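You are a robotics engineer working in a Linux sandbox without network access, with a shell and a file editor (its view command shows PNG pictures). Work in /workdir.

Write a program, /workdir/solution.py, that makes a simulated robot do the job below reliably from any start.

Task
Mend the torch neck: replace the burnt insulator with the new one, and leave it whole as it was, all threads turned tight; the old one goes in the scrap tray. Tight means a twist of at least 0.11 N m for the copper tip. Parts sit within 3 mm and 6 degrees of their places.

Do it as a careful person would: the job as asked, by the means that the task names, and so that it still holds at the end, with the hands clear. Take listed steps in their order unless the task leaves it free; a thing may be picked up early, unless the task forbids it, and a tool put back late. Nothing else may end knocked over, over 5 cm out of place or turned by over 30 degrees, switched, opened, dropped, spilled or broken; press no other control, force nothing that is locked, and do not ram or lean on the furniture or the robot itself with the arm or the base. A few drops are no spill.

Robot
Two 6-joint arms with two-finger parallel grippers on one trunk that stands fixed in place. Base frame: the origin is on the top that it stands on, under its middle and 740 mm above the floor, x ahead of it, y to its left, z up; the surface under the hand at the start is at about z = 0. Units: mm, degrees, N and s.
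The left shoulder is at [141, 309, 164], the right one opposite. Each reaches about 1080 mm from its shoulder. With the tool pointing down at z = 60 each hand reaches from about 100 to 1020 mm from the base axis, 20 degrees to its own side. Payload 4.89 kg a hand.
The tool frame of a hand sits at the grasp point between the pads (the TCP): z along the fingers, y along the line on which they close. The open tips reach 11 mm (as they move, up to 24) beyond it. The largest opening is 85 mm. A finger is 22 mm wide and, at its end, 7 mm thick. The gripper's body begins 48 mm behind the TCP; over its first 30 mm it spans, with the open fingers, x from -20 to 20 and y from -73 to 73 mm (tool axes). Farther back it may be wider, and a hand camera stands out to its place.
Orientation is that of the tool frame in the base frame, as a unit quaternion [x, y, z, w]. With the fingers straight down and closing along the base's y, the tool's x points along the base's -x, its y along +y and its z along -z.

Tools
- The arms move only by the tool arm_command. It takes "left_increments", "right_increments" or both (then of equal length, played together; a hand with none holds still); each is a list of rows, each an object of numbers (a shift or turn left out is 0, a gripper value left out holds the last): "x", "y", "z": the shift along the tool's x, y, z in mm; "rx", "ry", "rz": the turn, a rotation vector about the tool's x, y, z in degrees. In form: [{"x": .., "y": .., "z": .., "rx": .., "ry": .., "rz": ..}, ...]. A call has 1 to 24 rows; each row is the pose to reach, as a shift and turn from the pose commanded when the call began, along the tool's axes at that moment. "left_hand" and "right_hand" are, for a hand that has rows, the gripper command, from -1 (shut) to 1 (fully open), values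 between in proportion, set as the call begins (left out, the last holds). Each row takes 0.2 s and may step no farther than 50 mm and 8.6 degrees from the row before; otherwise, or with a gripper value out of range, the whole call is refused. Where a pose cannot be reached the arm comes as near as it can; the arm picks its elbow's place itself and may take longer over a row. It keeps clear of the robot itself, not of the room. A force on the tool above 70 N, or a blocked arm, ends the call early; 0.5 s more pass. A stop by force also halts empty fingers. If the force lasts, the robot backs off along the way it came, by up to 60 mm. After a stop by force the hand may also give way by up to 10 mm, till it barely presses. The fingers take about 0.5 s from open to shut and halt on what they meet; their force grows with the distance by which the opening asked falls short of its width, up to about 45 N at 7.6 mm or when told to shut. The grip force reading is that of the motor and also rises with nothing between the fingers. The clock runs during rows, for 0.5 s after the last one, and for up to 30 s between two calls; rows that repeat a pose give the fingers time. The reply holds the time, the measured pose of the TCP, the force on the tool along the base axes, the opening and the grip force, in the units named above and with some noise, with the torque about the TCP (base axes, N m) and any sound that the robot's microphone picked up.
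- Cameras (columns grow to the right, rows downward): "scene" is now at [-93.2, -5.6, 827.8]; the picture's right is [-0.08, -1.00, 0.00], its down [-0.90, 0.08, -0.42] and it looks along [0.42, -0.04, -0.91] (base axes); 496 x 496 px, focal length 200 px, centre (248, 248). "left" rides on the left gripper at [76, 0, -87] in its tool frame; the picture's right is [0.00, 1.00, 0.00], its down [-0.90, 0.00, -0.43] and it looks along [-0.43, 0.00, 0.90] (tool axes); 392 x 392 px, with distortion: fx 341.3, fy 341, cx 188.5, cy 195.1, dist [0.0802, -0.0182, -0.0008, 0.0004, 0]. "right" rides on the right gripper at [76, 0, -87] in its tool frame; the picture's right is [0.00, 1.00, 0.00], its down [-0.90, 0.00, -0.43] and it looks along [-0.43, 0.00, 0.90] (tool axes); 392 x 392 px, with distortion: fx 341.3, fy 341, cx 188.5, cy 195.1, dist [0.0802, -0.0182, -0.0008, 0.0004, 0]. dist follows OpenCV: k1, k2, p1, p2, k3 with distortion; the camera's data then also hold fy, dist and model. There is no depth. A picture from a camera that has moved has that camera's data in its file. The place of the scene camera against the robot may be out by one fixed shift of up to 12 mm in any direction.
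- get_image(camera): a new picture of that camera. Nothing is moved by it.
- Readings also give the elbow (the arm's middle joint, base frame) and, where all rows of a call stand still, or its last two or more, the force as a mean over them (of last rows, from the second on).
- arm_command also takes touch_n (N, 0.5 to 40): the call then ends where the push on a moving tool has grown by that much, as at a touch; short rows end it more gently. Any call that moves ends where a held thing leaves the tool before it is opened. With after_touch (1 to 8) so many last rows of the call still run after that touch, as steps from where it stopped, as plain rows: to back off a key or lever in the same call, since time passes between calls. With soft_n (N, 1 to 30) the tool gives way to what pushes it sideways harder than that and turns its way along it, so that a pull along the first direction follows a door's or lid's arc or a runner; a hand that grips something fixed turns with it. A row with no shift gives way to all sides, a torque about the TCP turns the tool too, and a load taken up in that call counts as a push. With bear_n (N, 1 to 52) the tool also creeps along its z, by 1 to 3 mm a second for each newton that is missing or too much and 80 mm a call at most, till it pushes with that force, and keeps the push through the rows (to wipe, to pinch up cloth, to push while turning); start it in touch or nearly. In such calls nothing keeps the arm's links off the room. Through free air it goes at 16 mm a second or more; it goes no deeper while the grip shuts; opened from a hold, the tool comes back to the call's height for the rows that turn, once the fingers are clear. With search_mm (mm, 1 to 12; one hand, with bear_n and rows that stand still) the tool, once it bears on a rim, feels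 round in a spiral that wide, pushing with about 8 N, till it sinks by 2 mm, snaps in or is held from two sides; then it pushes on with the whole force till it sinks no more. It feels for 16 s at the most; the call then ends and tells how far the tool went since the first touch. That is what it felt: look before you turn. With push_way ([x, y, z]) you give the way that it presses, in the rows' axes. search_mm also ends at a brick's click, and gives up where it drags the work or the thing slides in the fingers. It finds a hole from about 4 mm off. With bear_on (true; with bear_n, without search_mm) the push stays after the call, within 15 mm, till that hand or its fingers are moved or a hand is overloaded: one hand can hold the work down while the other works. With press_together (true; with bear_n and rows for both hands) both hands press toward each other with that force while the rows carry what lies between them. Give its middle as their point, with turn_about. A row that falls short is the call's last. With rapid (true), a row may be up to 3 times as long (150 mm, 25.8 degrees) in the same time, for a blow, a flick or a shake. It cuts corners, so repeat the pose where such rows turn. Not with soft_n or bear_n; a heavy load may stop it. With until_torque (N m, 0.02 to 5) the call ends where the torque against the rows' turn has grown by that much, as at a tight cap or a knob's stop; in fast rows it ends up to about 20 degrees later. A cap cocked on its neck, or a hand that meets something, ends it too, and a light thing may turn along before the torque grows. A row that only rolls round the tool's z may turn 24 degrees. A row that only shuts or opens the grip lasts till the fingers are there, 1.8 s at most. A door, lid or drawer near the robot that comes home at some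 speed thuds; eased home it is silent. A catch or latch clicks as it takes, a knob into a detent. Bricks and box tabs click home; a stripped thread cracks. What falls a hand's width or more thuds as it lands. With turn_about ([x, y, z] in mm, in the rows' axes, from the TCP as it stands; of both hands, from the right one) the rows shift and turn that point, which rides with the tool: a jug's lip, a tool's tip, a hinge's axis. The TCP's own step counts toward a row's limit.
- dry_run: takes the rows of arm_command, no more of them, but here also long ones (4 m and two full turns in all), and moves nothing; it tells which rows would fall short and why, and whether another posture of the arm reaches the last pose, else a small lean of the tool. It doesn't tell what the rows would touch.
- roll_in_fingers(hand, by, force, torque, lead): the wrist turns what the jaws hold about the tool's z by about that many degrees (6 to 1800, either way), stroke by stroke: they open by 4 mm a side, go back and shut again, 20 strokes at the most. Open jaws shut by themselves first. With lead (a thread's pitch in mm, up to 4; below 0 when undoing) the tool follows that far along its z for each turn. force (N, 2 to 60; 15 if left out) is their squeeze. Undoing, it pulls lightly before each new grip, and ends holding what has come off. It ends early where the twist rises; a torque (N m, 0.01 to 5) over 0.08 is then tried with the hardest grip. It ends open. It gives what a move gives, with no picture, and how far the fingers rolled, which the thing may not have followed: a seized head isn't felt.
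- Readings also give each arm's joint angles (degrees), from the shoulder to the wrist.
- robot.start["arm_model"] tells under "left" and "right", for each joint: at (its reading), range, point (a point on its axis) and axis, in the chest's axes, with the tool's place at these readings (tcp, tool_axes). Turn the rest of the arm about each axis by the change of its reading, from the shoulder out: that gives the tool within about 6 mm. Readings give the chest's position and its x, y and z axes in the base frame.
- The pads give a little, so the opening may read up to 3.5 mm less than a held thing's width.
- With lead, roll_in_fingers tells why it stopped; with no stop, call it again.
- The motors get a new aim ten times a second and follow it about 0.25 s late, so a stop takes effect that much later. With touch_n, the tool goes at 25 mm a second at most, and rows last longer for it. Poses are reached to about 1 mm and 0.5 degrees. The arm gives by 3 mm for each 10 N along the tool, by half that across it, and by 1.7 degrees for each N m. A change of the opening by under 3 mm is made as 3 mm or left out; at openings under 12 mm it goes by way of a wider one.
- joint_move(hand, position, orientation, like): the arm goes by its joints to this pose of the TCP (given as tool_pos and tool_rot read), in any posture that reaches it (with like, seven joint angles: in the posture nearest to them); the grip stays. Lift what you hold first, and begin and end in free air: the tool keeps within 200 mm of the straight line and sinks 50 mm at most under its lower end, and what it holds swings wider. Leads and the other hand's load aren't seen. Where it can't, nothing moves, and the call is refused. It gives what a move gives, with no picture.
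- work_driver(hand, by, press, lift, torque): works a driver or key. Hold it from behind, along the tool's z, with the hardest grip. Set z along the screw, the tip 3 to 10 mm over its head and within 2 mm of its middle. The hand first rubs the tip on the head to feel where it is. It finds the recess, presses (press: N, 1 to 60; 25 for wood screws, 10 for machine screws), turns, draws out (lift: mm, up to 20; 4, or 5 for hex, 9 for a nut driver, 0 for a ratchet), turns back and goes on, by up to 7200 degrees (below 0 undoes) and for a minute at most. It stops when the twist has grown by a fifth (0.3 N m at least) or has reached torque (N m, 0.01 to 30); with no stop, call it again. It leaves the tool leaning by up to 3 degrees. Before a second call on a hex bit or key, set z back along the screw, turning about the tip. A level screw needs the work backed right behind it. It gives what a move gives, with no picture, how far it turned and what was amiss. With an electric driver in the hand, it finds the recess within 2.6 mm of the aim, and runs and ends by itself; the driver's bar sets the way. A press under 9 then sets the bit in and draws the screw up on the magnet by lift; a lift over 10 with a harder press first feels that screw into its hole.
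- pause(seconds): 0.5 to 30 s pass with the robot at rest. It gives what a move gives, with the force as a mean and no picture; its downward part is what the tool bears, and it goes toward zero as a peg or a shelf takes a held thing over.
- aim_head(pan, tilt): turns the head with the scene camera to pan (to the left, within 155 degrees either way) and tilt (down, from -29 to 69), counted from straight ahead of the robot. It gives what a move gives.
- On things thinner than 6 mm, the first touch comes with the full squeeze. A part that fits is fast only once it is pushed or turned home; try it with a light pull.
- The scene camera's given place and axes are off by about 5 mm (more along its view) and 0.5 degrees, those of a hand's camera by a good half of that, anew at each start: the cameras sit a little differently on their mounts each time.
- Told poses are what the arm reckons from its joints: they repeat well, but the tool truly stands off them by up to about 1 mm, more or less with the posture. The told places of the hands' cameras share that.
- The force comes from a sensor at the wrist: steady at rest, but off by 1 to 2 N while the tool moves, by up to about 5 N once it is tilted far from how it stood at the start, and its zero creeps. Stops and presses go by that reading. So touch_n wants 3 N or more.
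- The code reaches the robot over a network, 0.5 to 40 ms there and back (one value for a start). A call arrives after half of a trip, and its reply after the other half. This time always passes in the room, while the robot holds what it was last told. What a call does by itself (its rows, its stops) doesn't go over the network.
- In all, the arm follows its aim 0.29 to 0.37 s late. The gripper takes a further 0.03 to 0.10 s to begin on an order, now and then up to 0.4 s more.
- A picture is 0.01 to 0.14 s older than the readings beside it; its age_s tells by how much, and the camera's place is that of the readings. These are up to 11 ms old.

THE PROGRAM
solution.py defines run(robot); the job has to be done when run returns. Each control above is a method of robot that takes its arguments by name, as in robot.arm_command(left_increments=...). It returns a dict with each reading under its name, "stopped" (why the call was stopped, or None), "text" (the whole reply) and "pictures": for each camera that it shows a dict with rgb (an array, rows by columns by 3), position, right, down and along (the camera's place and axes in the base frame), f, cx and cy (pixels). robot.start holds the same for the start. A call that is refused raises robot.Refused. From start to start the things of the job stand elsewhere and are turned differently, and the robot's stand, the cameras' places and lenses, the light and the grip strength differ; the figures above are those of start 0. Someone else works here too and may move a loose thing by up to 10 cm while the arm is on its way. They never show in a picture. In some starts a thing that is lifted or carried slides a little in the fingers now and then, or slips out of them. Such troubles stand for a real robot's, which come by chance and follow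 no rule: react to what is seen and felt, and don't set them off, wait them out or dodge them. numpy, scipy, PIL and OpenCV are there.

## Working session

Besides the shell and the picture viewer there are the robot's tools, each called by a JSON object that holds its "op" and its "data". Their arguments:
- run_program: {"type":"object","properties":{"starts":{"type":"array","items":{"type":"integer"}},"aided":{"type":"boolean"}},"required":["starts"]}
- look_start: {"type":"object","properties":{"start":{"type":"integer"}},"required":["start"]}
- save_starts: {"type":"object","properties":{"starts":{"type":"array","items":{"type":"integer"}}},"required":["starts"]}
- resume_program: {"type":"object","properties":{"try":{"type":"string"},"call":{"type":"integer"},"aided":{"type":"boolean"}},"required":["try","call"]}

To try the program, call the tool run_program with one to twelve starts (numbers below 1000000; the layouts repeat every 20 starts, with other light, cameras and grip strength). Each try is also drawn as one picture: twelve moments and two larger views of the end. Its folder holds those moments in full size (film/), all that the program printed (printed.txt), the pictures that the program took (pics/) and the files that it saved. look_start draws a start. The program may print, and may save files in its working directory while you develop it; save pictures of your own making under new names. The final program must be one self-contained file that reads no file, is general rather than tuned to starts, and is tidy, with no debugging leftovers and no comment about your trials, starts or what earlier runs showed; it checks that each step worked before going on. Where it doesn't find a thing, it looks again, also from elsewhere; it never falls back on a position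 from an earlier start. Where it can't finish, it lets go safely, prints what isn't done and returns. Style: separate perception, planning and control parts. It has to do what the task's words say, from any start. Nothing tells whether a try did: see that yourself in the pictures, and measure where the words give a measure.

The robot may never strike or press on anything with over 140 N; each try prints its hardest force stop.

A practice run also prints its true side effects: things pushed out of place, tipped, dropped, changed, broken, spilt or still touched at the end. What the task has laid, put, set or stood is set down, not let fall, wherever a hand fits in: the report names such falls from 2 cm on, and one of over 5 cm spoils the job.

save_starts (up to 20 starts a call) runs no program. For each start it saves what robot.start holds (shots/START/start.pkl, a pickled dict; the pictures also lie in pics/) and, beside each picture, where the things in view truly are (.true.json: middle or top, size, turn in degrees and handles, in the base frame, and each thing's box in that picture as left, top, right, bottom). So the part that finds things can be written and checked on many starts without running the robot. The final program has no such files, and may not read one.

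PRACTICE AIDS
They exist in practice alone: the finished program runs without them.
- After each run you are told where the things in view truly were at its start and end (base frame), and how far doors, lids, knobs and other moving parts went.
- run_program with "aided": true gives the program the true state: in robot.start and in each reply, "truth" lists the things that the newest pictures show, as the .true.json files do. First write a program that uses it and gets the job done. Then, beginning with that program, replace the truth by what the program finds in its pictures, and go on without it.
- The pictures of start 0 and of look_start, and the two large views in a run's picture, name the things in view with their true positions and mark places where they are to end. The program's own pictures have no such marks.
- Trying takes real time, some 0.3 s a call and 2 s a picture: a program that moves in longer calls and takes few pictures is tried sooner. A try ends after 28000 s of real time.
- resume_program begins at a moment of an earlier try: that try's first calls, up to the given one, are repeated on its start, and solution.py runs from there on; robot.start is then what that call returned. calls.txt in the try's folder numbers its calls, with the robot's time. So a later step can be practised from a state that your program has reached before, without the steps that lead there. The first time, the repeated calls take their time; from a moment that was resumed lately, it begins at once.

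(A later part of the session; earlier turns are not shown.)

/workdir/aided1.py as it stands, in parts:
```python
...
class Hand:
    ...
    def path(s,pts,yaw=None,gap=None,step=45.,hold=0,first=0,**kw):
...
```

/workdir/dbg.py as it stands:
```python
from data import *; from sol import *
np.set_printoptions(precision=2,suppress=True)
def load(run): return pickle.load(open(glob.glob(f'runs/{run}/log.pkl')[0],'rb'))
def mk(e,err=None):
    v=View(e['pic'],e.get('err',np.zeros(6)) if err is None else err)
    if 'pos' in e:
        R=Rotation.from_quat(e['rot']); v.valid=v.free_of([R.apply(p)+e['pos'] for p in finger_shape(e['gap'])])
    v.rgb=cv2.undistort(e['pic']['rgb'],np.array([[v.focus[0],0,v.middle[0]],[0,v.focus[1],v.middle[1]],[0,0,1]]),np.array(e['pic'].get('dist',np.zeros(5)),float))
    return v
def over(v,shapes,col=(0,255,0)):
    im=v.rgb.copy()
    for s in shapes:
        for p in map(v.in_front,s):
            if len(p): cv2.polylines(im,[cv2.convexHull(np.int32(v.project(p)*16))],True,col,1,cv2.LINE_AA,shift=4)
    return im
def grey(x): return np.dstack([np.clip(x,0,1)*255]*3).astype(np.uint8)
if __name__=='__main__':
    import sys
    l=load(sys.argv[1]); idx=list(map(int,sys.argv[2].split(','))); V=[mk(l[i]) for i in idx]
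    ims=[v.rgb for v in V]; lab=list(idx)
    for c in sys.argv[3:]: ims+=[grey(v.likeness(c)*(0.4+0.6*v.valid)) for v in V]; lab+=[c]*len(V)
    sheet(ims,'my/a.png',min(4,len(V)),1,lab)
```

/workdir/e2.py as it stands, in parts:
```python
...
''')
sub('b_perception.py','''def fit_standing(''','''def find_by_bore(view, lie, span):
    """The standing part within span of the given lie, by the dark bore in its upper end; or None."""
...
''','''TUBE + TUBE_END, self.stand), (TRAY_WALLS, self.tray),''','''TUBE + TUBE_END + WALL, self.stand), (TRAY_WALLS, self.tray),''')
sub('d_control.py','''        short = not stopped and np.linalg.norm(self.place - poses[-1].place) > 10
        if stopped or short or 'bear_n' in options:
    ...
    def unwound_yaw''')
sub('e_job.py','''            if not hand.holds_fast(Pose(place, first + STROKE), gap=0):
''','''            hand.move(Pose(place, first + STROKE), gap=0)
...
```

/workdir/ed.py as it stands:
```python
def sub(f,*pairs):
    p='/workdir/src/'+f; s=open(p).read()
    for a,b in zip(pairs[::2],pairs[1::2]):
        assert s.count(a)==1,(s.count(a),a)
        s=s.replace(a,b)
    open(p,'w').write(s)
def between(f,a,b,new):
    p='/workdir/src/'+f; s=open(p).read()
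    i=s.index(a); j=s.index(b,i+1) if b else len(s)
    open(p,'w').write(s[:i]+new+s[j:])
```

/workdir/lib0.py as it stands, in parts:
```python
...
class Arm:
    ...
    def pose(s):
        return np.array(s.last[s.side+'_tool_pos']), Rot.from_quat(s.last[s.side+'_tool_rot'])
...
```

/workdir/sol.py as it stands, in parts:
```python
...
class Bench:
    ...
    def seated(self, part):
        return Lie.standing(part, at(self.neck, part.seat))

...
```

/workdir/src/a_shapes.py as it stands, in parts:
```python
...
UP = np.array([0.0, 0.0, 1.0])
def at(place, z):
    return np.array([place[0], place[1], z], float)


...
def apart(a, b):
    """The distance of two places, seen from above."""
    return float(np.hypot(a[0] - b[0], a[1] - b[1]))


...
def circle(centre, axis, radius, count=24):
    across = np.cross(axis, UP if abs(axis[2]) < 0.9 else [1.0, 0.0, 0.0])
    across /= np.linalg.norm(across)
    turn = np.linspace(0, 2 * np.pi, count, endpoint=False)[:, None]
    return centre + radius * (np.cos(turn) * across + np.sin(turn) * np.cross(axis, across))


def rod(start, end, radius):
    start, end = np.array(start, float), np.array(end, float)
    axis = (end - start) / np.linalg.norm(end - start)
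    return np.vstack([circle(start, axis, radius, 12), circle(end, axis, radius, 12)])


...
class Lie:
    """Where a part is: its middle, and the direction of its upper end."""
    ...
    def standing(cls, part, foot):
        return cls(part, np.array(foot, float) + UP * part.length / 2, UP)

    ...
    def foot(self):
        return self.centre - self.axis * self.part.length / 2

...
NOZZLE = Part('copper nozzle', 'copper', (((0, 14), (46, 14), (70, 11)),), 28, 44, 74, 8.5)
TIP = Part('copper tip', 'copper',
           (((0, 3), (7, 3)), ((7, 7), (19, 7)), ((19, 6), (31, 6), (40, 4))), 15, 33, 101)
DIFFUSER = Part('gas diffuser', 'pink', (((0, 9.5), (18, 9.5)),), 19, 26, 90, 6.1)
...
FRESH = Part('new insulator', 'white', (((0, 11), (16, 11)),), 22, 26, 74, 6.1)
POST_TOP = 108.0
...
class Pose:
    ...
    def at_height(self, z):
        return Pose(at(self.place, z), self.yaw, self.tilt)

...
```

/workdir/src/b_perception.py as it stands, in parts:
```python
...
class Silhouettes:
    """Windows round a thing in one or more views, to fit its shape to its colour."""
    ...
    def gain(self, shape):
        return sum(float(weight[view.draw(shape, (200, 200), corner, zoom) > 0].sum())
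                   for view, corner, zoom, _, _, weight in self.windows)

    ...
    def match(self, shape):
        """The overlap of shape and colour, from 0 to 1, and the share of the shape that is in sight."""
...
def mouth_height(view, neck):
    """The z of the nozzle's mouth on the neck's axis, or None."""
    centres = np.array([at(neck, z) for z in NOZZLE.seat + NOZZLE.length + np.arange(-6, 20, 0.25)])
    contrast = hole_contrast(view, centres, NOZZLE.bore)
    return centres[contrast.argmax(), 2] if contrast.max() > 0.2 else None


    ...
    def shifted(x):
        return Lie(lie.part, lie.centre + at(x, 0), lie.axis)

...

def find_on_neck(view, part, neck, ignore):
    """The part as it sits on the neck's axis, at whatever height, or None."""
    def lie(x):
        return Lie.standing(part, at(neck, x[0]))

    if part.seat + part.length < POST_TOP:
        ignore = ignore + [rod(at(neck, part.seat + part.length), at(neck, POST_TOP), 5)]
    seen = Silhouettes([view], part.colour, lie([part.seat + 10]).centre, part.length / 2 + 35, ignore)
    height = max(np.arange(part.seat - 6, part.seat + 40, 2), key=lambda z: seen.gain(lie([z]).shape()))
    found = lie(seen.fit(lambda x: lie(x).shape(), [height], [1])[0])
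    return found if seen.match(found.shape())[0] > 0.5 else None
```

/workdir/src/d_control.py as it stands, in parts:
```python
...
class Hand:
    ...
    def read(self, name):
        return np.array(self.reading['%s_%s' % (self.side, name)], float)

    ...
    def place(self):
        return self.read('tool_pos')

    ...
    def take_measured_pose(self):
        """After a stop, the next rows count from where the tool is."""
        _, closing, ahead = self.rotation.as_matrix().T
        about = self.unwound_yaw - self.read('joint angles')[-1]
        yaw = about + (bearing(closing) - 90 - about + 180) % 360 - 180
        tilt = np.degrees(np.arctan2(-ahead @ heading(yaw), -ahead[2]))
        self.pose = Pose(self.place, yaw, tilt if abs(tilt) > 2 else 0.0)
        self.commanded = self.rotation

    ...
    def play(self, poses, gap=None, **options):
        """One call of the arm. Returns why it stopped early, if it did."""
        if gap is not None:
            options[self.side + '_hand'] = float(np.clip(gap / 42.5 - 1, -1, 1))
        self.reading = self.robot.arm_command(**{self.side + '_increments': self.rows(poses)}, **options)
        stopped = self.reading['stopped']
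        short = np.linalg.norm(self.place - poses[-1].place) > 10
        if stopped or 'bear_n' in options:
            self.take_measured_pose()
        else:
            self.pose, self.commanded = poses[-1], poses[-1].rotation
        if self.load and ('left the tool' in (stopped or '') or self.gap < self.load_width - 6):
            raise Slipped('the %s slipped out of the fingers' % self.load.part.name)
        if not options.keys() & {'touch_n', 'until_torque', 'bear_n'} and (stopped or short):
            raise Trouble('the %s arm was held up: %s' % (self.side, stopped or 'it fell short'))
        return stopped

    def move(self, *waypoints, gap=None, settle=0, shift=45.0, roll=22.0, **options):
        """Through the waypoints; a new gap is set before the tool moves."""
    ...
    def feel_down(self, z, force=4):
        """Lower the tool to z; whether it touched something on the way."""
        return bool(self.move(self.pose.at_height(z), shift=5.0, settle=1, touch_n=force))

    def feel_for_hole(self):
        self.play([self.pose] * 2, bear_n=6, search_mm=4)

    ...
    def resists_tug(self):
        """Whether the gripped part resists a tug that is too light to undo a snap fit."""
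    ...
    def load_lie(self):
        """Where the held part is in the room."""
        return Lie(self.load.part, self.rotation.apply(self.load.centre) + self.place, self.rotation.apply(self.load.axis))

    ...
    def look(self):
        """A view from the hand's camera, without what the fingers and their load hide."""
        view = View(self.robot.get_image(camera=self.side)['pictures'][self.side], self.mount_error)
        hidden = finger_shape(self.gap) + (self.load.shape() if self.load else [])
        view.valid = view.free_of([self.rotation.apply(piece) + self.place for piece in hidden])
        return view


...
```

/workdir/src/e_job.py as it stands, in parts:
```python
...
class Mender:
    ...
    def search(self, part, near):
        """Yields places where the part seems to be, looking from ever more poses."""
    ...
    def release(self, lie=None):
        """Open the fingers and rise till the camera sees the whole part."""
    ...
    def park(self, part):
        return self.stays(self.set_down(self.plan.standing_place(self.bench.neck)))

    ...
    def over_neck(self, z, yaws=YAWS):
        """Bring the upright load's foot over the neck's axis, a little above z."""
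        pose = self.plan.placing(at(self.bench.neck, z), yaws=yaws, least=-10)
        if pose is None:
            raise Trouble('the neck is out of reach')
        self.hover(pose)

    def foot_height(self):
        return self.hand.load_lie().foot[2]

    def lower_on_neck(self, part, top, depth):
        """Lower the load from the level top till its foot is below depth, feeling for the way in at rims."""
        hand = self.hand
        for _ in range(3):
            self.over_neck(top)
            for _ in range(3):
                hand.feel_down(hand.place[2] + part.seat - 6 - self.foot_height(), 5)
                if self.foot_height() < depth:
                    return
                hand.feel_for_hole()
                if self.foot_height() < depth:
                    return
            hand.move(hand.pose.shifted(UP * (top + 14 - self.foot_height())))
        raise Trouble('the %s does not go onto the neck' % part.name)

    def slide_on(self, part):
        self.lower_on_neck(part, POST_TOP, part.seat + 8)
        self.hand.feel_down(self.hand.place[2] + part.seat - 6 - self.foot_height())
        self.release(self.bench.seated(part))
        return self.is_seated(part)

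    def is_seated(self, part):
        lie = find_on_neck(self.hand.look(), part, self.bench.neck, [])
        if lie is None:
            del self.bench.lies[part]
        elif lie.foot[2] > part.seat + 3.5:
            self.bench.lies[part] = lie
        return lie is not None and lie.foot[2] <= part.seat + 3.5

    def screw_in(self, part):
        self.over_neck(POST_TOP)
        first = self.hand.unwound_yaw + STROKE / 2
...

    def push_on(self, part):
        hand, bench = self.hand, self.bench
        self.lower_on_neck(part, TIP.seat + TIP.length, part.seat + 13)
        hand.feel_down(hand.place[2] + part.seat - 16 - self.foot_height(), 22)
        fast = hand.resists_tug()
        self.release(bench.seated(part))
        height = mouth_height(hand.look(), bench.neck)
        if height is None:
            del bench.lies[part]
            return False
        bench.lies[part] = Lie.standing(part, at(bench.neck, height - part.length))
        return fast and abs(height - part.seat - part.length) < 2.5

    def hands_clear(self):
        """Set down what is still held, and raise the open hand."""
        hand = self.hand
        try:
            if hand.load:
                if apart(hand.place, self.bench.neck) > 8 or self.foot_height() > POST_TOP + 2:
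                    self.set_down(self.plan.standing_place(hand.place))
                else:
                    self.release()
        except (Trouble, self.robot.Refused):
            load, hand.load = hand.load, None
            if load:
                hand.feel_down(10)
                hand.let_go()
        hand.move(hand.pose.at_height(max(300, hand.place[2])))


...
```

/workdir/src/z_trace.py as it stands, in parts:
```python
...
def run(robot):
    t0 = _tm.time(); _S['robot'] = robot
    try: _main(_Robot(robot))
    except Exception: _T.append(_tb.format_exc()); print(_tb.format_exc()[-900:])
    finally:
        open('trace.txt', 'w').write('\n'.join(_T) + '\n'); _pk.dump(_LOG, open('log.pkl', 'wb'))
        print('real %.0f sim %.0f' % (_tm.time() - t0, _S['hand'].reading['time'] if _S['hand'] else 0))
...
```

{"op": "run_program", "data": {"starts": [12,13,15,16,17,18,19,1], "aided": true}}

```text
start 12: the program ran to its end; ended at 307 s after 231 calls; force stops 0; side effects: none; picture: runs/022_start12/film.png
truly, at the start (base frame, mm): copper nozzle middle [255.0, 45.0, 109.0], turned -90.0 degrees; neck scrap top [329.0, -92.0, 4.0], turned -42.0 degrees; leaflet middle [600.0, 236.0, 133.0], turned -94.0 degrees; ball valve lever middle [476.0, -399.0, 48.0], turned to 0.0 degrees (shut 90.0, open 0.0); ball valve middle [470.0, -385.0, 22.0], turned -65.0 degrees; scrap tray middle [329.0, -92.0, 14.0], turned -42.0 degrees
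truly, at the end (base frame, mm): new insulator middle [255.0, 45.0, 82.0], turned 147.0 degrees; gas diffuser middle [255.0, 44.0, 99.0], turned 150.0 degrees; copper tip middle [255.0, 45.0, 126.0], turned -92.0 degrees; scrap tray middle [329.0, -92.0, 14.0], turned -42.0 degrees; leaflet middle [600.0, 236.0, 133.0], turned -94.0 degrees
truly, parts that move: ball valve lever turns from 90 (shut) to 0 (open) degrees: 0 at the start, 0 to 0 on the way, 0 at the end
ring(TIP, self.screw_in)),
                                          ~~~~~~~~~~^^^^^^^^^^^^^^^^^^^^
  File "solution.py", line 1495, in g
    try: r = f(*a, **k)
             ~^^^^^^^^^
  File "solution.py", line 1157, in bring
    if deliver(part):
       ~~~~~~~^^^^^^
  File "solution.py", line 1495, in g
    try: r = f(*a, **k)
             ~^^^^^^^^^
  File "solution.py", line 1378, in screw_in
    self.run_down(first)
    ~~~~~~~~~~~~~^^^^^^^
  File "solution.py", line 1495, in g
    try: r = f(*a, **k)
             ~^^^^^^^^^
  File "solution.py", line 1403, in run_down
    hand.centre_on(self.bench.neck)
    ~~~~~~~~~~~~~~^^^^^^^^^^^^^^^^^
  File "solution.py", line 919, in centre_on
    self.move(self.pose.shifted(at(place - self.place, 0)), settle=1)
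                                   ~~~~~~^~~~~~~~~~~~
ValueError: operands could not be broadcast together with shapes (2,) (3,) 

real 364 sim 307

start 13: the program ran to its end; ended at 276 s after 196 calls; force stops 0; side effects: none; picture: runs/022_start13/film.png
truly, at the start (base frame, mm): new insulator middle [160.0, 57.0, 8.0], turned -85.0 degrees; copper nozzle middle [305.0, 145.0, 109.0], turned -90.0 degrees; neck scrap top [335.0, -96.0, 4.0], turned 78.0 degrees; leaflet middle [562.0, 268.0, 133.0], turned -76.0 degrees; scrap tray middle [335.0, -96.0, 14.0], turned 78.0 degrees
truly, at the end (base frame, mm): new insulator middle [305.0, 145.0, 82.0], turned -85.0 degrees; gas diffuser middle [306.0, 145.0, 99.0], turned -120.0 degrees; copper tip middle [305.0, 145.0, 126.0], turned 89.0 degrees; copper nozzle middle [210.0, 145.0, 35.0], turned -120.0 degrees; neck scrap top [335.0, -96.0, 4.0], turned 78.0 degrees; scrap tray middle [335.0, -96.0, 14.0], turned 78.0 degrees; leaflet middle [562.0, 268.0, 133.0], turned -76.0 degrees
truly, parts that move: ball valve lever turns from 90 (shut) to 0 (open) degrees: 0 at the start, 0 to 0 on the way, 0 at the end
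ring(TIP, self.screw_in)),
                                          ~~~~~~~~~~^^^^^^^^^^^^^^^^^^^^
  File "solution.py", line 1495, in g
    try: r = f(*a, **k)
             ~^^^^^^^^^
  File "solution.py", line 1157, in bring
    if deliver(part):
       ~~~~~~~^^^^^^
  File "solution.py", line 1495, in g
    try: r = f(*a, **k)
             ~^^^^^^^^^
  File "solution.py", line 1378, in screw_in
    self.run_down(first)
    ~~~~~~~~~~~~~^^^^^^^
  File "solution.py", line 1495, in g
    try: r = f(*a, **k)
             ~^^^^^^^^^
  File "solution.py", line 1403, in run_down
    hand.centre_on(self.bench.neck)
    ~~~~~~~~~~~~~~^^^^^^^^^^^^^^^^^
  File "solution.py", line 919, in centre_on
    self.move(self.pose.shifted(at(place - self.place, 0)), settle=1)
                                   ~~~~~~^~~~~~~~~~~~
ValueError: operands could not be broadcast together with shapes (2,) (3,) 

real 323 sim 276

start 15: the program ran to its end; ended at 270 s after 218 calls; force stops 0; side effects: none; picture: runs/022_start15/film.png
truly, at the start (base frame, mm): copper nozzle middle [305.0, 45.0, 109.0], turned -90.0 degrees; neck scrap top [223.0, -82.0, 4.0], turned 17.0 degrees; leaflet middle [603.0, 288.0, 133.0], turned -90.0 degrees; ball valve lever middle [526.0, -399.0, 48.0], turned to 0.0 degrees (shut 90.0, open 0.0); ball valve middle [520.0, -385.0, 22.0], turned -65.0 degrees
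truly, at the end (base frame, mm): new insulator middle [305.0, 45.0, 82.0], turned -1.0 degrees; gas diffuser middle [406.0, 101.0, 9.0], turned -90.0 degrees; copper tip middle [400.0, 235.0, 25.0], turned 104.0 degrees; copper nozzle middle [211.0, 40.0, 35.0], turned -126.0 degrees; burnt insulator middle [223.0, -80.0, 12.0], turned -90.0 degrees; neck scrap top [223.0, -82.0, 4.0], turned 17.0 degrees; scrap tray middle [223.0, -82.0, 14.0], turned 17.0 degrees; leaflet middle [603.0, 288.0, 133.0], turned -90.0 degrees
truly, parts that move: ball valve lever turns from 90 (shut) to 0 (open) degrees: 0 at the start, 0 to 0 on the way, 0 at the end
Stopped at fitting the new insulator: the new insulator did not get to its place.
Not done: fitting the new insulator; fitting the diffuser; screwing the tip in tight; pushing the nozzle on; checking the scrap tray.
real 313 sim 270

start 16: the program ran to its end; ended at 232 s after 184 calls; force stops 0; side effects: none; picture: runs/022_start16/film.png
truly, at the start (base frame, mm): new insulator middle [344.0, -23.0, 8.0], turned 160.0 degrees; copper nozzle middle [305.0, 95.0, 109.0], turned -90.0 degrees; neck scrap top [233.0, -51.0, 4.0], turned 8.0 degrees; leaflet middle [543.0, 228.0, 133.0], turned -84.0 degrees; ball valve lever middle [526.0, -349.0, 48.0], turned to 0.0 degrees (shut 90.0, open 0.0); ball valve middle [520.0, -335.0, 22.0], turned -65.0 degrees
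truly, at the end (base frame, mm): new insulator middle [305.0, 95.0, 82.0], turned 160.0 degrees; gas diffuser middle [305.0, 95.0, 99.0], turned -90.0 degrees; copper tip middle [305.0, 95.0, 126.0], turned -88.0 degrees; copper nozzle middle [300.0, 205.0, 35.0], turned -90.0 degrees; burnt insulator middle [233.0, -50.0, 12.0], turned -90.0 degrees; neck scrap top [233.0, -51.0, 4.0], turned 8.0 degrees; scrap tray middle [233.0, -51.0, 14.0], turned 8.0 degrees; leaflet middle [543.0, 228.0, 133.0], turned -84.0 degrees
truly, parts that move: ball valve lever turns from 90 (shut) to 0 (open) degrees: 0 at the start, 0 to 0 on the way, 0 at the end
ring(TIP, self.screw_in)),
                                          ~~~~~~~~~~^^^^^^^^^^^^^^^^^^^^
  File "solution.py", line 1495, in g
    try: r = f(*a, **k)
             ~^^^^^^^^^
  File "solution.py", line 1157, in bring
    if deliver(part):
       ~~~~~~~^^^^^^
  File "solution.py", line 1495, in g
    try: r = f(*a, **k)
             ~^^^^^^^^^
  File "solution.py", line 1378, in screw_in
    self.run_down(first)
    ~~~~~~~~~~~~~^^^^^^^
  File "solution.py", line 1495, in g
    try: r = f(*a, **k)
             ~^^^^^^^^^
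  File "solution.py", line 1403, in run_down
    hand.centre_on(self.bench.neck)
    ~~~~~~~~~~~~~~^^^^^^^^^^^^^^^^^
  File "solution.py", line 919, in centre_on
    self.move(self.pose.shifted(at(place - self.place, 0)), settle=1)
                                   ~~~~~~^~~~~~~~~~~~
ValueError: operands could not be broadcast together with shapes (2,) (3,) 

real 270 sim 232

start 17: the program ran to its end; ended at 249 s after 188 calls; force stops 0; side effects: none; picture: runs/022_start17/film.png
truly, at the start (base frame, mm): new insulator middle [146.0, 231.0, 8.0], turned 68.0 degrees; copper nozzle middle [205.0, 145.0, 109.0], turned -90.0 degrees; neck scrap top [222.0, -99.0, 4.0], turned -81.0 degrees; leaflet middle [447.0, 458.0, 133.0], turned -85.0 degrees
truly, at the end (base frame, mm): new insulator middle [205.0, 145.0, 82.0], turned 67.0 degrees; gas diffuser middle [205.0, 145.0, 99.0], turned -90.0 degrees; copper tip middle [205.0, 145.0, 126.0], turned 85.0 degrees; copper nozzle middle [210.0, 250.0, 35.0], turned -90.0 degrees; burnt insulator middle [222.0, -100.0, 12.0], turned -150.0 degrees; neck scrap top [222.0, -99.0, 4.0], turned -81.0 degrees; scrap tray middle [222.0, -99.0, 14.0], turned -81.0 degrees; leaflet middle [447.0, 458.0, 133.0], turned -85.0 degrees
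truly, parts that move: ball valve lever turns from 90 (shut) to 0 (open) degrees: 0 at the start, 0 to 0 on the way, 0 at the end
ring(TIP, self.screw_in)),
                                          ~~~~~~~~~~^^^^^^^^^^^^^^^^^^^^
  File "solution.py", line 1495, in g
    try: r = f(*a, **k)
             ~^^^^^^^^^
  File "solution.py", line 1157, in bring
    if deliver(part):
       ~~~~~~~^^^^^^
  File "solution.py", line 1495, in g
    try: r = f(*a, **k)
             ~^^^^^^^^^
  File "solution.py", line 1378, in screw_in
    self.run_down(first)
    ~~~~~~~~~~~~~^^^^^^^
  File "solution.py", line 1495, in g
    try: r = f(*a, **k)
             ~^^^^^^^^^
  File "solution.py", line 1403, in run_down
    hand.centre_on(self.bench.neck)
    ~~~~~~~~~~~~~~^^^^^^^^^^^^^^^^^
  File "solution.py", line 919, in centre_on
    self.move(self.pose.shifted(at(place - self.place, 0)), settle=1)
                                   ~~~~~~^~~~~~~~~~~~
ValueError: operands could not be broadcast together with shapes (2,) (3,) 

real 276 sim 249

start 18: the program ran to its end; ended at 289 s after 220 calls; force stops 0; side effects: none; picture: runs/022_start18/film.png
truly, at the start (base frame, mm): new insulator middle [400.0, 78.0, 8.0], turned -161.0 degrees; copper nozzle middle [255.0, 95.0, 109.0], turned -90.0 degrees; neck scrap top [185.0, -77.0, 4.0], turned -55.0 degrees; leaflet middle [562.0, 343.0, 133.0], turned -84.0 degrees; ball valve lever middle [476.0, -349.0, 48.0], turned to 0.0 degrees (shut 90.0, open 0.0); ball valve middle [470.0, -335.0, 22.0], turned -65.0 degrees
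truly, at the end (base frame, mm): new insulator middle [255.0, 95.0, 82.0], turned -144.0 degrees; gas diffuser middle [270.0, -21.0, 9.0], turned -120.0 degrees; copper nozzle middle [255.0, 205.0, 35.0], turned -90.0 degrees; burnt insulator middle [185.0, -77.0, 12.0], turned -91.0 degrees; neck scrap top [185.0, -77.0, 4.0], turned -55.0 degrees; scrap tray middle [185.0, -77.0, 14.0], turned -55.0 degrees; leaflet middle [562.0, 343.0, 133.0], turned -84.0 degrees
truly, parts that move: ball valve lever turns from 90 (shut) to 0 (open) degrees: 0 at the start, 0 to 0 on the way, 0 at the end
Stopped at fitting the new insulator: the new insulator did not get to its place.
Not done: fitting the new insulator; fitting the diffuser; screwing the tip in tight; pushing the nozzle on; checking the scrap tray.
real 337 sim 289

start 19: the program ran to its end; ended at 246 s after 184 calls; force stops 0; side effects: none; picture: runs/022_start19/film.png
truly, at the start (base frame, mm): copper nozzle middle [305.0, 95.0, 109.0], turned -90.0 degrees; neck scrap top [476.0, -116.0, 4.0], turned -82.0 degrees; leaflet middle [546.0, 224.0, 133.0], turned -79.0 degrees; ball valve lever middle [526.0, -349.0, 48.0], turned to 0.0 degrees (shut 90.0, open 0.0); scrap tray middle [476.0, -116.0, 14.0], turned -82.0 degrees; ball valve middle [520.0, -335.0, 22.0], turned -65.0 degrees
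truly, at the end (base frame, mm): new insulator middle [305.0, 95.0, 82.0], turned -157.0 degrees; gas diffuser middle [305.0, 95.0, 99.0], turned -90.0 degrees; copper tip middle [305.0, 95.0, 126.0], turned -91.0 degrees; copper nozzle middle [300.0, 205.0, 35.0], turned -90.0 degrees; neck scrap top [476.0, -116.0, 4.0], turned -82.0 degrees; leaflet middle [546.0, 224.0, 133.0], turned -79.0 degrees; scrap tray middle [476.0, -116.0, 14.0], turned -82.0 degrees
truly, parts that move: ball valve lever turns from 90 (shut) to 0 (open) degrees: 0 at the start, 0 to 0 on the way, 0 at the end
ring(TIP, self.screw_in)),
                                          ~~~~~~~~~~^^^^^^^^^^^^^^^^^^^^
  File "solution.py", line 1495, in g
    try: r = f(*a, **k)
             ~^^^^^^^^^
  File "solution.py", line 1157, in bring
    if deliver(part):
       ~~~~~~~^^^^^^
  File "solution.py", line 1495, in g
    try: r = f(*a, **k)
             ~^^^^^^^^^
  File "solution.py", line 1378, in screw_in
    self.run_down(first)
    ~~~~~~~~~~~~~^^^^^^^
  File "solution.py", line 1495, in g
    try: r = f(*a, **k)
             ~^^^^^^^^^
  File "solution.py", line 1403, in run_down
    hand.centre_on(self.bench.neck)
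    ~~~~~~~~~~~~~~^^^^^^^^^^^^^^^^^
  File "solution.py", line 919, in centre_on
    self.move(self.pose.shifted(at(place - self.place, 0)), settle=1)
                                   ~~~~~~^~~~~~~~~~~~
ValueError: operands could not be broadcast together with shapes (2,) (3,) 

real 279 sim 246

start 1: the program ran to its end; ended at 283 s after 185 calls; force stops 0; side effects: none; picture: runs/022_start1/film.png
truly, at the start (base frame, mm): copper nozzle middle [205.0, 45.0, 109.0], turned -90.0 degrees; neck scrap top [237.0, -216.0, 4.0], turned 91.0 degrees; leaflet middle [510.0, 147.0, 133.0], turned -99.0 degrees; ball valve lever middle [426.0, -399.0, 48.0], turned to 0.0 degrees (shut 90.0, open 0.0); ball valve middle [420.0, -385.0, 22.0], turned -65.0 degrees
truly, at the end (base frame, mm): new insulator middle [210.0, -65.0, 8.0], turned -65.0 degrees; gas diffuser middle [210.0, 160.0, 9.0], turned -90.0 degrees; copper nozzle middle [299.0, 100.0, 35.0], turned -90.0 degrees; burnt insulator middle [235.0, -215.0, 12.0], turned -91.0 degrees; neck scrap top [237.0, -216.0, 4.0], turned 91.0 degrees; scrap tray middle [237.0, -216.0, 14.0], turned 91.0 degrees; leaflet middle [510.0, 147.0, 133.0], turned -99.0 degrees
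truly, parts that move: ball valve lever turns from 90 (shut) to 0 (open) degrees: 0 at the start, 0 to 0 on the way, 0 at the end
Stopped at fitting the new insulator: the new insulator does not go onto the neck.
Not done: fitting the new insulator; fitting the diffuser; screwing the tip in tight; pushing the nozzle on; checking the scrap tray.
real 347 sim 283
```

```bash
cd /workdir; sed -i 's/print(_tb.format_exc()\[-900:\])/print("CRASH", _tb.format_exc()[-160:])/' src/z_trace.py; grep -h "commanded pose now lies" runs/022_start1/trace.txt | head -1; for s in 15 18; do echo == $s; sed -n '/bring(new ins/,$p' runs/022_start$s/trace.txt | grep "slide_on\|on_neck\|feel\|!!" | head -9 | cut -c1-170; done; echo == 1; sed -n '/bring(new ins/,$p' runs/022_start1/trace.txt | head -26 | cut -c1-200; grep -h "find_on_neck" runs/022_*/trace.txt | grep -o "find_on_neck(....\|err.*\]\|None" | paste - - | sort | awk '{printf "%s ",$NF}'
```

```text
stopped in row 6 (right hand): the force on the tool changed by as much as was asked; the commanded pose now lies on the row's line, as far along as the tool got
== 15
 191.5   feel_down(26.00,5) -> False at [104.1 -93.4  26.3] F [0.2 0.2 0.3] Tz 0.02 gap 41.6 gf 0
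 192.6  slide_on(new insulator)
 198.5   feel_down(94.40,5) -> True at [304.9  44.6 100.3] F [0.4 0.3 1.3] Tz 0.01 gap 21.6 gf 48
 199.5   feel_down(94.40) -> True at [304.9  44.5 100.3] F [0.3 0.1 0.8] Tz 0.02 gap 21.6 gf 48
 202.1   find_on_neck(new insulator,[304.7  44.5]) -> <insulator [304.7  44.5  86. ] up> err [-0.3 -0.5  4. ] tilt 0 yaw -3.0
 202.1  slide_on -> False 
 205.8    feel_down(103.97,5) -> False at [304.9  44.5 103.8] F [0.6 0.  0.3] Tz 0.00 gap 42.4 gf 0
 209.1  slide_on(new insulator)
 214.4   feel_down(93.83,5) -> True at [304.8  44.8 103.9] F [1.1 0.6 1.6] Tz 0.01 gap 21.1 gf 48
== 18
 202.2   feel_down(26.00,5) -> False at [399.2  79.1  25.8] F [0.  0.4 0.5] Tz 0.03 gap 41.6 gf 0
 206.0  slide_on(new insulator)
 211.5   feel_down(93.60,5) -> True at [254.9  95.3  99.7] F [-0.1  0.3  1.3] Tz 0.04 gap 22.1 gf 43
 212.5   feel_down(93.60) -> True at [254.9  95.3  99.7] F [0.1 0.7 1.2] Tz 0.04 gap 22.1 gf 42
 215.2   find_on_neck(new insulator,[254.9  95.6]) -> <insulator [254.9  95.6  86.4] up> err [-0.1  0.6  4.4] tilt 0 yaw -141.0
 215.2  slide_on -> False 
 218.8    feel_down(104.38,5) -> False at [255.2  95.1 104.1] F [ 0.3 -0.2  0.4] Tz 0.02 gap 42.4 gf 0
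 224.2  slide_on(new insulator)
 230.6   feel_down(93.62,5) -> True at [254.8  95.2 104.6] F [-0.4  0.4  0.4] Tz 0.04 gap 21.6 gf 43
== 1
 166.8 bring(new insulator)
 166.8  sight(new insulator)
 166.8   search(new insulator,[205.3 -66.6   8. ])
 166.8   search -> . 
 169.7   look #15 <[205.3 -66.6  62. ] y180 t0>
 169.7   find_part(new insulator,([205.3 -66.6   8. ],130)) -> <insulator [205.6 -66.2   8. ] up> err [-0.4 -0.2  0. ] tilt 0 yaw -64.0
 169.7  sight -> <insulator [205.6 -66.2   8. ] up> 
 169.7  take(<insulator [205.6 -66.2   8. ] up>,G<[205.6 -66.2  26. ] y180 t0> w22 g42)
 173.4   feel_down(26.00,5) -> False at [205.6 -66.   26.2] F [-0.1 -0.2 -0.1] Tz -0.01 gap 41.6 gf 0
 173.4   look #16 <[205.6 -66.2  26. ] y180 t0>
 173.4   find_again(<insulator [205.6 -66.2   8. ] up>) -> <insulator [206.7 -66.    8. ] up> err [0.7 0.  0. ] tilt 0 yaw -64.0
 174.5   grip(<insulator [205.6 -66.2   8. ] up>,22) -> True at [205.6 -66.   26.2] F [-0.3 -0.3  0.1] Tz 0.00 gap 22.1 gf 45
 174.5  take -> True 
 174.5  slide_on(new insulator)
 179.7   feel_down(94.20,5) -> True at [205.1  45.5 100. ] F [-0.5 -0.1  1.1] Tz 0.00 gap 22.1 gf 44
 180.7   feel_down(94.20) -> True at [205.1  45.5 100. ] F [-0.3  0.4  0.9] Tz 0.01 gap 22.1 gf 45
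 183.0   look #17 <[205.1  45.5 136. ] y180 t0>
 183.0   find_on_neck(new insulator,[205.1  45.3]) -> <insulator [205.1  45.3  90.7] up> err [0.1 0.3 8.7] tilt 0 yaw -64.0
 183.0  slide_on -> False 
 183.0  lift_off(<insulator [205.1  45.3  90.7] up>)
 183.0   take(<insulator [205.1  45.3  90.7] up>,G<[205.1  45.3 108.7] y180 t0> w22 g42)
 186.7    feel_down(108.69,5) -> False at [205.   45.1 108.7] F [-0.8 -0.3  0.5] Tz 0.00 gap 41.6 gf 0
 188.3    grip(<insulator [205.1  45.3  90.7] up>,22) -> True at [205.   45.1 108.8] F [-1.  -0.2  0.7] Tz 0.00 gap 22.1 gf 45
 188.3   take -> True 
 190.6  lift_off -> True 
 190.6  slide_on(new insulator)
-1.4] -0.6] -0.1] -1.3] 0.3] -1.5] 0.2] 3.2] ] 4.1] 4.4] 4.5] 4.8] 4.8] 5.8] -0.5] 3.9] ] ] ] 4.5] 8.7] 1.4] 
```

```bash
cd /workdir; cat > e3.py <<'EOF'
from ed import *
between('b_perception.py','def find_on_neck(',None,'''def find_on_neck(view, part, neck, ignore):
    """The part as it sits on the neck's axis, at whatever height, or None.

    The side of a ring may take on the bench's tint, so its upper face alone will do.
    """
    if part.seat + part.length < POST_TOP:
        ignore = ignore + [rod(at(neck, part.seat + part.length), at(neck, POST_TOP), 5)]
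    lies = [Lie.standing(part, at(neck, part.seat + rise)) for rise in np.arange(-6, 40, 0.5)]
    options = [(lie, lie.shape()) for lie in lies]
    if part.two_way:
        options += [(lie, [circle(lie.top, UP, part.top_radius)]) for lie in lies]
    seen = Silhouettes([view], part.colour, lies[32].centre, part.length / 2 + 35, ignore)
    lie, shape = max(options, key=lambda option: seen.gain(option[1]))
    return lie if seen.match(shape)[0] > 0.5 else None
''')
sub('d_control.py','''        if stopped or 'bear_n' in options:
''','''        if "on the row's line" in (stopped or ''):
            self.pose = self.pose.at_height(self.place[2])
        elif stopped or 'bear_n' in options:
''','''self.pose.shifted(at(place - self.place, 0))''','''self.pose.shifted(at(place, 0) - at(self.place, 0))''',
'''        """After a stop, the next rows count from where the tool is."""''','''        """Count the next rows from where the tool is."""''')
between('e_job.py','    def lower_on_neck(','    def is_seated(','''    def lower_on_neck(self, part, top, depth):
        """Lower the load from above the level top, feeling for the way in at rims; whether its foot got below depth."""
        hand = self.hand
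        self.over_neck(top)
        for _ in range(2):
            hand.feel_down(self.level_for(part.seat - 6), 5)
            if self.foot_height() < depth:
                break
            hand.feel_for_hole()
        return self.foot_height() < depth

    def slide_on(self, part):
        for _ in range(3):
            if self.lower_on_neck(part, POST_TOP, (part.seat + POST_TOP) / 2):
                self.release(self.bench.seated(part))
                return self.is_seated(part)
            self.hand.move(self.hand.pose.at_height(self.level_for(POST_TOP + 14)))
        return self.put_aside(part)

    def put_aside(self, part):
        """Set down a part that does not go on, so as to grip it anew."""
        self.park(part)
        return False

''')
sub('e_job.py','''    def foot_height(self):
        return self.hand.load_lie().foot[2]
''','''    def foot_height(self):
        return self.hand.load_lie().foot[2]

    def level_for(self, z):
        """The height of the tool at which the load's foot is at z."""
        return self.hand.place[2] + z - self.foot_height()
''')
between('e_job.py','    def push_on(','    def hands_clear(','''    def push_on(self, part):
        hand, bench, top = self.hand, self.bench, TIP.seat + TIP.length
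        for _ in range(3):
            self.over_neck(top)
            hand.feel_down(self.level_for(part.seat - 6), 5)
            if self.foot_height() > part.seat + 13:
                hand.feel_for_hole()
            if self.foot_height() < part.seat + 24:
                hand.feel_down(self.level_for(part.seat - 16), 22)
                if hand.resists_tug():
                    break
            hand.move(hand.pose.at_height(self.level_for(top + 14)), shift=15.0)
        else:
            return self.put_aside(part)
        self.release(bench.seated(part))
        height = mouth_height(hand.look(), bench.neck)
        if height is None:
            del bench.lies[part]
            return False
        bench.lies[part] = Lie.standing(part, at(bench.neck, height - part.length))
        return abs(height - part.seat - part.length) < 2.5

''')
between('e_job.py','    def lower_on_neck(','    def put_aside(','''    def slide_on(self, part):
        """Lower a ring over the post, feeling for the way in where it meets the rim."""
        hand = self.hand
        for _ in range(3):
            self.over_neck(POST_TOP)
            hand.feel_down(self.level_for(part.seat - 6))
            if self.foot_height() > part.seat + 5:
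                hand.feel_for_hole()
                hand.feel_down(self.level_for(part.seat - 6))
            if self.foot_height() < part.seat + 10:
                self.release(self.bench.seated(part))
                return self.is_seated(part)
            hand.move(hand.pose.at_height(self.level_for(POST_TOP + 14)))
        return self.put_aside(part)

''')
EOF
python3 e3.py; ./build.sh src/z_trace.py; cat > t6.py <<'EOF'
from dbg import *
import collections,re
R=collections.defaultdict(list)
for run in sorted(glob.glob('runs/0[12][2679]_*')):
    if not os.path.exists(run+'/trace.txt'): continue
    tr=open(run+'/trace.txt').read(); m=re.search(r'find_stand_turn\(\[ *([\d.]+) +([\d.]+)',tr)
    if not m: continue
    neck=np.array(list(map(float,m.groups()))); l=load(run[5:])
    for i,e in enumerate(l):
        if 'pos' not in e or i<5 or apart(e['pos'],neck)>5 or e['pos'][2]>200: continue
        on=[P for P in (FRESH,DIFFUSER,TIP,NOZZLE) if P.name in e['truth'] and apart(e['truth'][P.name]['centre'],neck)<3]
        if not on: continue
        P=on[-1]; r=find_on_neck(mk(e),P,neck,[]); R[P.name].append(None if r is None else float(r.centre[2]-e['truth'][P.name]['centre'][2]))
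for k in R: print(k,R[k])
EOF
python3 -c "import os" ; sed -i '1a import os' t6.py; python3 t6.py
```

```text
1487 sol.py
new insulator [-1.5, 1.5, 1.0, 1.0, 1.5, 0.5, 1.0, -1.0, -0.5, -1.0, -1.5, 0.0, -0.5, 0.0, 0.0, -0.5, 0.0, 1.5, -0.5, -0.5, -1.5, -1.0, 0.5, -1.5, -1.5]
gas diffuser [-0.5, -2.0, -0.5, -0.5, -1.0, 0.5, 0.0, -1.5]
copper nozzle [-2.5, -1.5, -1.5]
```

{"op": "run_program", "data": {"starts": [1,15,18,3,4,5,6,7], "aided": true}}

```text
start 1: the program ran to its end; ended at 329 s after 229 calls; force stops 0; side effects: none; picture: runs/023_start1/film.png
truly, at the start (base frame, mm): copper nozzle middle [205.0, 45.0, 109.0], turned -90.0 degrees; neck scrap top [237.0, -216.0, 4.0], turned 91.0 degrees; leaflet middle [510.0, 147.0, 133.0], turned -99.0 degrees; ball valve lever middle [426.0, -399.0, 48.0], turned to 0.0 degrees (shut 90.0, open 0.0); ball valve middle [420.0, -385.0, 22.0], turned -65.0 degrees
truly, at the end (base frame, mm): copper nozzle middle [205.0, 45.0, 109.0], turned -90.0 degrees; burnt insulator middle [237.0, -215.0, 12.0], turned -151.0 degrees; neck scrap top [237.0, -216.0, 4.0], turned 91.0 degrees; scrap tray middle [237.0, -216.0, 14.0], turned 91.0 degrees
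truly, parts that move: ball valve lever turns from 90 (shut) to 0 (open) degrees: 0 at the start, 0 to 0 on the way, 0 at the end
The neck is mended and the burnt insulator lies in the scrap tray.
real 564 sim 329

start 15: the program ran to its end; ended at 390 s after 300 calls; force stops 0; side effects: none; picture: runs/023_start15/film.png
truly, at the start (base frame, mm): copper nozzle middle [305.0, 45.0, 109.0], turned -90.0 degrees; neck scrap top [223.0, -82.0, 4.0], turned 17.0 degrees; leaflet middle [603.0, 288.0, 133.0], turned -90.0 degrees; ball valve lever middle [526.0, -399.0, 48.0], turned to 0.0 degrees (shut 90.0, open 0.0); ball valve middle [520.0, -385.0, 22.0], turned -65.0 degrees
truly, at the end (base frame, mm): copper tip middle [305.0, 45.0, 121.0], turned -43.0 degrees; copper nozzle middle [305.0, 45.0, 109.0], turned -119.0 degrees; burnt insulator middle [223.0, -81.0, 12.0], turned -90.0 degrees; neck scrap top [223.0, -82.0, 4.0], turned 17.0 degrees; scrap tray middle [223.0, -82.0, 14.0], turned 17.0 degrees
truly, parts that move: ball valve lever turns from 90 (shut) to 0 (open) degrees: 0 at the start, 0 to 0 on the way, 0 at the end
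the copper tip slipped out of the fingers
The neck is mended and the burnt insulator lies in the scrap tray.
real 666 sim 390

start 18: the program ran to its end; ended at 388 s after 292 calls; force stops 0; side effects: none; picture: runs/023_start18/film.png
truly, at the start (base frame, mm): new insulator middle [400.0, 78.0, 8.0], turned -161.0 degrees; copper nozzle middle [255.0, 95.0, 109.0], turned -90.0 degrees; neck scrap top [185.0, -77.0, 4.0], turned -55.0 degrees; leaflet middle [562.0, 343.0, 133.0], turned -84.0 degrees; ball valve lever middle [476.0, -349.0, 48.0], turned to 0.0 degrees (shut 90.0, open 0.0); ball valve middle [470.0, -335.0, 22.0], turned -65.0 degrees
truly, at the end (base frame, mm): copper nozzle middle [255.0, 95.0, 109.0], turned -132.0 degrees; burnt insulator middle [186.0, -79.0, 12.0], turned -119.0 degrees; neck scrap top [185.0, -77.0, 4.0], turned -55.0 degrees; scrap tray middle [185.0, -77.0, 14.0], turned -55.0 degrees
truly, parts that move: ball valve lever turns from 90 (shut) to 0 (open) degrees: 0 at the start, 0 to 0 on the way, 0 at the end
the copper nozzle slipped out of the fingers
The neck is mended and the burnt insulator lies in the scrap tray.
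real 641 sim 388

start 3: the program ran to its end; ended at 343 s after 242 calls; force stops 0; side effects: none; picture: runs/023_start3/film.png
truly, at the start (base frame, mm): copper nozzle middle [305.0, 95.0, 109.0], turned -90.0 degrees; neck scrap top [343.0, -68.0, 4.0], turned -74.0 degrees; leaflet middle [526.0, 382.0, 133.0], turned -71.0 degrees; scrap tray middle [343.0, -68.0, 14.0], turned -74.0 degrees
truly, at the end (base frame, mm): copper tip middle [305.0, 95.0, 121.0], turned 148.0 degrees; copper nozzle middle [305.0, 95.0, 109.0], turned -90.0 degrees; burnt insulator middle [345.0, -68.0, 12.0], turned -135.0 degrees; neck scrap top [343.0, -68.0, 4.0], turned -74.0 degrees; scrap tray middle [343.0, -68.0, 14.0], turned -74.0 degrees; ball valve middle [520.0, -335.0, 22.0], turned -65.0 degrees
The neck is mended and the burnt insulator lies in the scrap tray.
real 603 sim 343

start 4: the program ran to its end; ended at 349 s after 246 calls; force stops 0; side effects: none; picture: runs/023_start4/film.png
truly, at the start (base frame, mm): copper nozzle middle [305.0, 45.0, 109.0], turned -90.0 degrees; neck scrap top [401.0, -109.0, 4.0], turned -100.0 degrees; leaflet middle [551.0, 282.0, 133.0], turned -72.0 degrees; ball valve lever middle [526.0, -399.0, 48.0], turned to 0.0 degrees (shut 90.0, open 0.0); ball valve middle [520.0, -385.0, 22.0], turned -65.0 degrees; scrap tray middle [401.0, -109.0, 14.0], turned -100.0 degrees
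truly, at the end (base frame, mm): copper tip middle [305.0, 45.0, 121.0], turned 150.0 degrees; copper nozzle middle [305.0, 45.0, 109.0], turned -90.0 degrees; burnt insulator middle [403.0, -109.0, 12.0], turned -46.0 degrees; neck scrap top [401.0, -109.0, 4.0], turned -100.0 degrees; scrap tray middle [401.0, -109.0, 14.0], turned -100.0 degrees; ball valve lever middle [526.0, -399.0, 48.0], turned to 0.0 degrees (shut 90.0, open 0.0); ball valve middle [520.0, -385.0, 22.0], turned -65.0 degrees
truly, parts that move: ball valve lever turns from 90 (shut) to 0 (open) degrees: 0 at the start, 0 to 0 on the way, 0 at the end
The neck is mended and the burnt insulator lies in the scrap tray.
real 609 sim 349

start 5: the program ran to its end; ended at 330 s after 239 calls; force stops 0; side effects: none; picture: runs/023_start5/film.png
truly, at the start (base frame, mm): new insulator middle [230.0, 75.0, 8.0], turned -44.0 degrees; copper nozzle middle [305.0, 145.0, 109.0], turned -90.0 degrees; neck scrap top [360.0, -103.0, 4.0], turned -103.0 degrees; leaflet middle [569.0, 406.0, 133.0], turned -106.0 degrees; scrap tray middle [360.0, -103.0, 14.0], turned -103.0 degrees; ball valve lever middle [526.0, -298.0, 48.0], turned to 0.0 degrees (shut 90.0, open 0.0); ball valve middle [520.0, -285.0, 22.0], turned -65.0 degrees
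truly, at the end (base frame, mm): copper tip middle [305.0, 145.0, 121.0], turned 146.0 degrees; copper nozzle middle [305.0, 145.0, 109.0], turned -90.0 degrees; burnt insulator middle [360.0, -102.0, 12.0], turned -45.0 degrees; neck scrap top [360.0, -103.0, 4.0], turned -103.0 degrees; scrap tray middle [360.0, -103.0, 14.0], turned -103.0 degrees; ball valve lever middle [526.0, -298.0, 48.0], turned to 0.0 degrees (shut 90.0, open 0.0); ball valve middle [520.0, -285.0, 22.0], turned -65.0 degrees
truly, parts that move: ball valve lever turns from 90 (shut) to 0 (open) degrees: 0 at the start, 0 to 0 on the way, 0 at the end
The neck is mended and the burnt insulator lies in the scrap tray.
real 560 sim 330

start 6: the program ran to its end; ended at 335 s after 252 calls; force stops 0; side effects: none; picture: runs/023_start6/film.png
truly, at the start (base frame, mm): new insulator middle [207.0, -16.0, 8.0], turned -5.0 degrees; copper nozzle middle [305.0, 95.0, 109.0], turned -90.0 degrees; neck scrap top [381.0, -56.0, 4.0], turned 37.0 degrees; leaflet middle [528.0, 324.0, 133.0], turned -82.0 degrees; ball valve lever middle [526.0, -349.0, 48.0], turned to 0.0 degrees (shut 90.0, open 0.0); scrap tray middle [381.0, -56.0, 14.0], turned 37.0 degrees; ball valve middle [520.0, -335.0, 22.0], turned -65.0 degrees
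truly, at the end (base frame, mm): copper tip middle [305.0, 95.0, 121.0], turned -32.0 degrees; copper nozzle middle [305.0, 95.0, 109.0], turned -90.0 degrees; burnt insulator middle [382.0, -56.0, 12.0], turned -121.0 degrees; neck scrap top [381.0, -56.0, 4.0], turned 37.0 degrees; scrap tray middle [381.0, -56.0, 14.0], turned 37.0 degrees; ball valve lever middle [526.0, -349.0, 48.0], turned to 0.0 degrees (shut 90.0, open 0.0); ball valve middle [520.0, -335.0, 22.0], turned -65.0 degrees
truly, parts that move: ball valve lever turns from 90 (shut) to 0 (open) degrees: 0 at the start, 0 to 0 on the way, 0 at the end
the gas diffuser slipped out of the fingers
The neck is mended and the burnt insulator lies in the scrap tray.
real 578 sim 335

start 7: the program ran to its end; ended at 351 s after 245 calls; force stops 0; side effects: none; picture: runs/023_start7/film.png
truly, at the start (base frame, mm): new insulator middle [168.0, -80.0, 8.0], turned -65.0 degrees; copper nozzle middle [255.0, 95.0, 109.0], turned -90.0 degrees; neck scrap top [435.0, -106.0, 4.0], turned -60.0 degrees; leaflet middle [505.0, 338.0, 133.0], turned -71.0 degrees; scrap tray middle [435.0, -106.0, 14.0], turned -60.0 degrees; ball valve lever middle [476.0, -349.0, 48.0], turned to 0.0 degrees (shut 90.0, open 0.0); ball valve middle [470.0, -335.0, 22.0], turned -65.0 degrees
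truly, at the end (base frame, mm): copper tip middle [255.0, 95.0, 121.0], turned 161.0 degrees; copper nozzle middle [255.0, 95.0, 109.0], turned -90.0 degrees; burnt insulator middle [434.0, -105.0, 12.0], turned -119.0 degrees; neck scrap top [435.0, -106.0, 4.0], turned -60.0 degrees; scrap tray middle [435.0, -106.0, 14.0], turned -60.0 degrees; ball valve lever middle [476.0, -349.0, 48.0], turned to 0.0 degrees (shut 90.0, open 0.0); ball valve middle [470.0, -335.0, 22.0], turned -65.0 degrees
truly, parts that move: ball valve lever turns from 90 (shut) to 0 (open) degrees: 0 at the start, 0 to 0 on the way, 0 at the end
The neck is mended and the burnt insulator lies in the scrap tray.
real 593 sim 351
```

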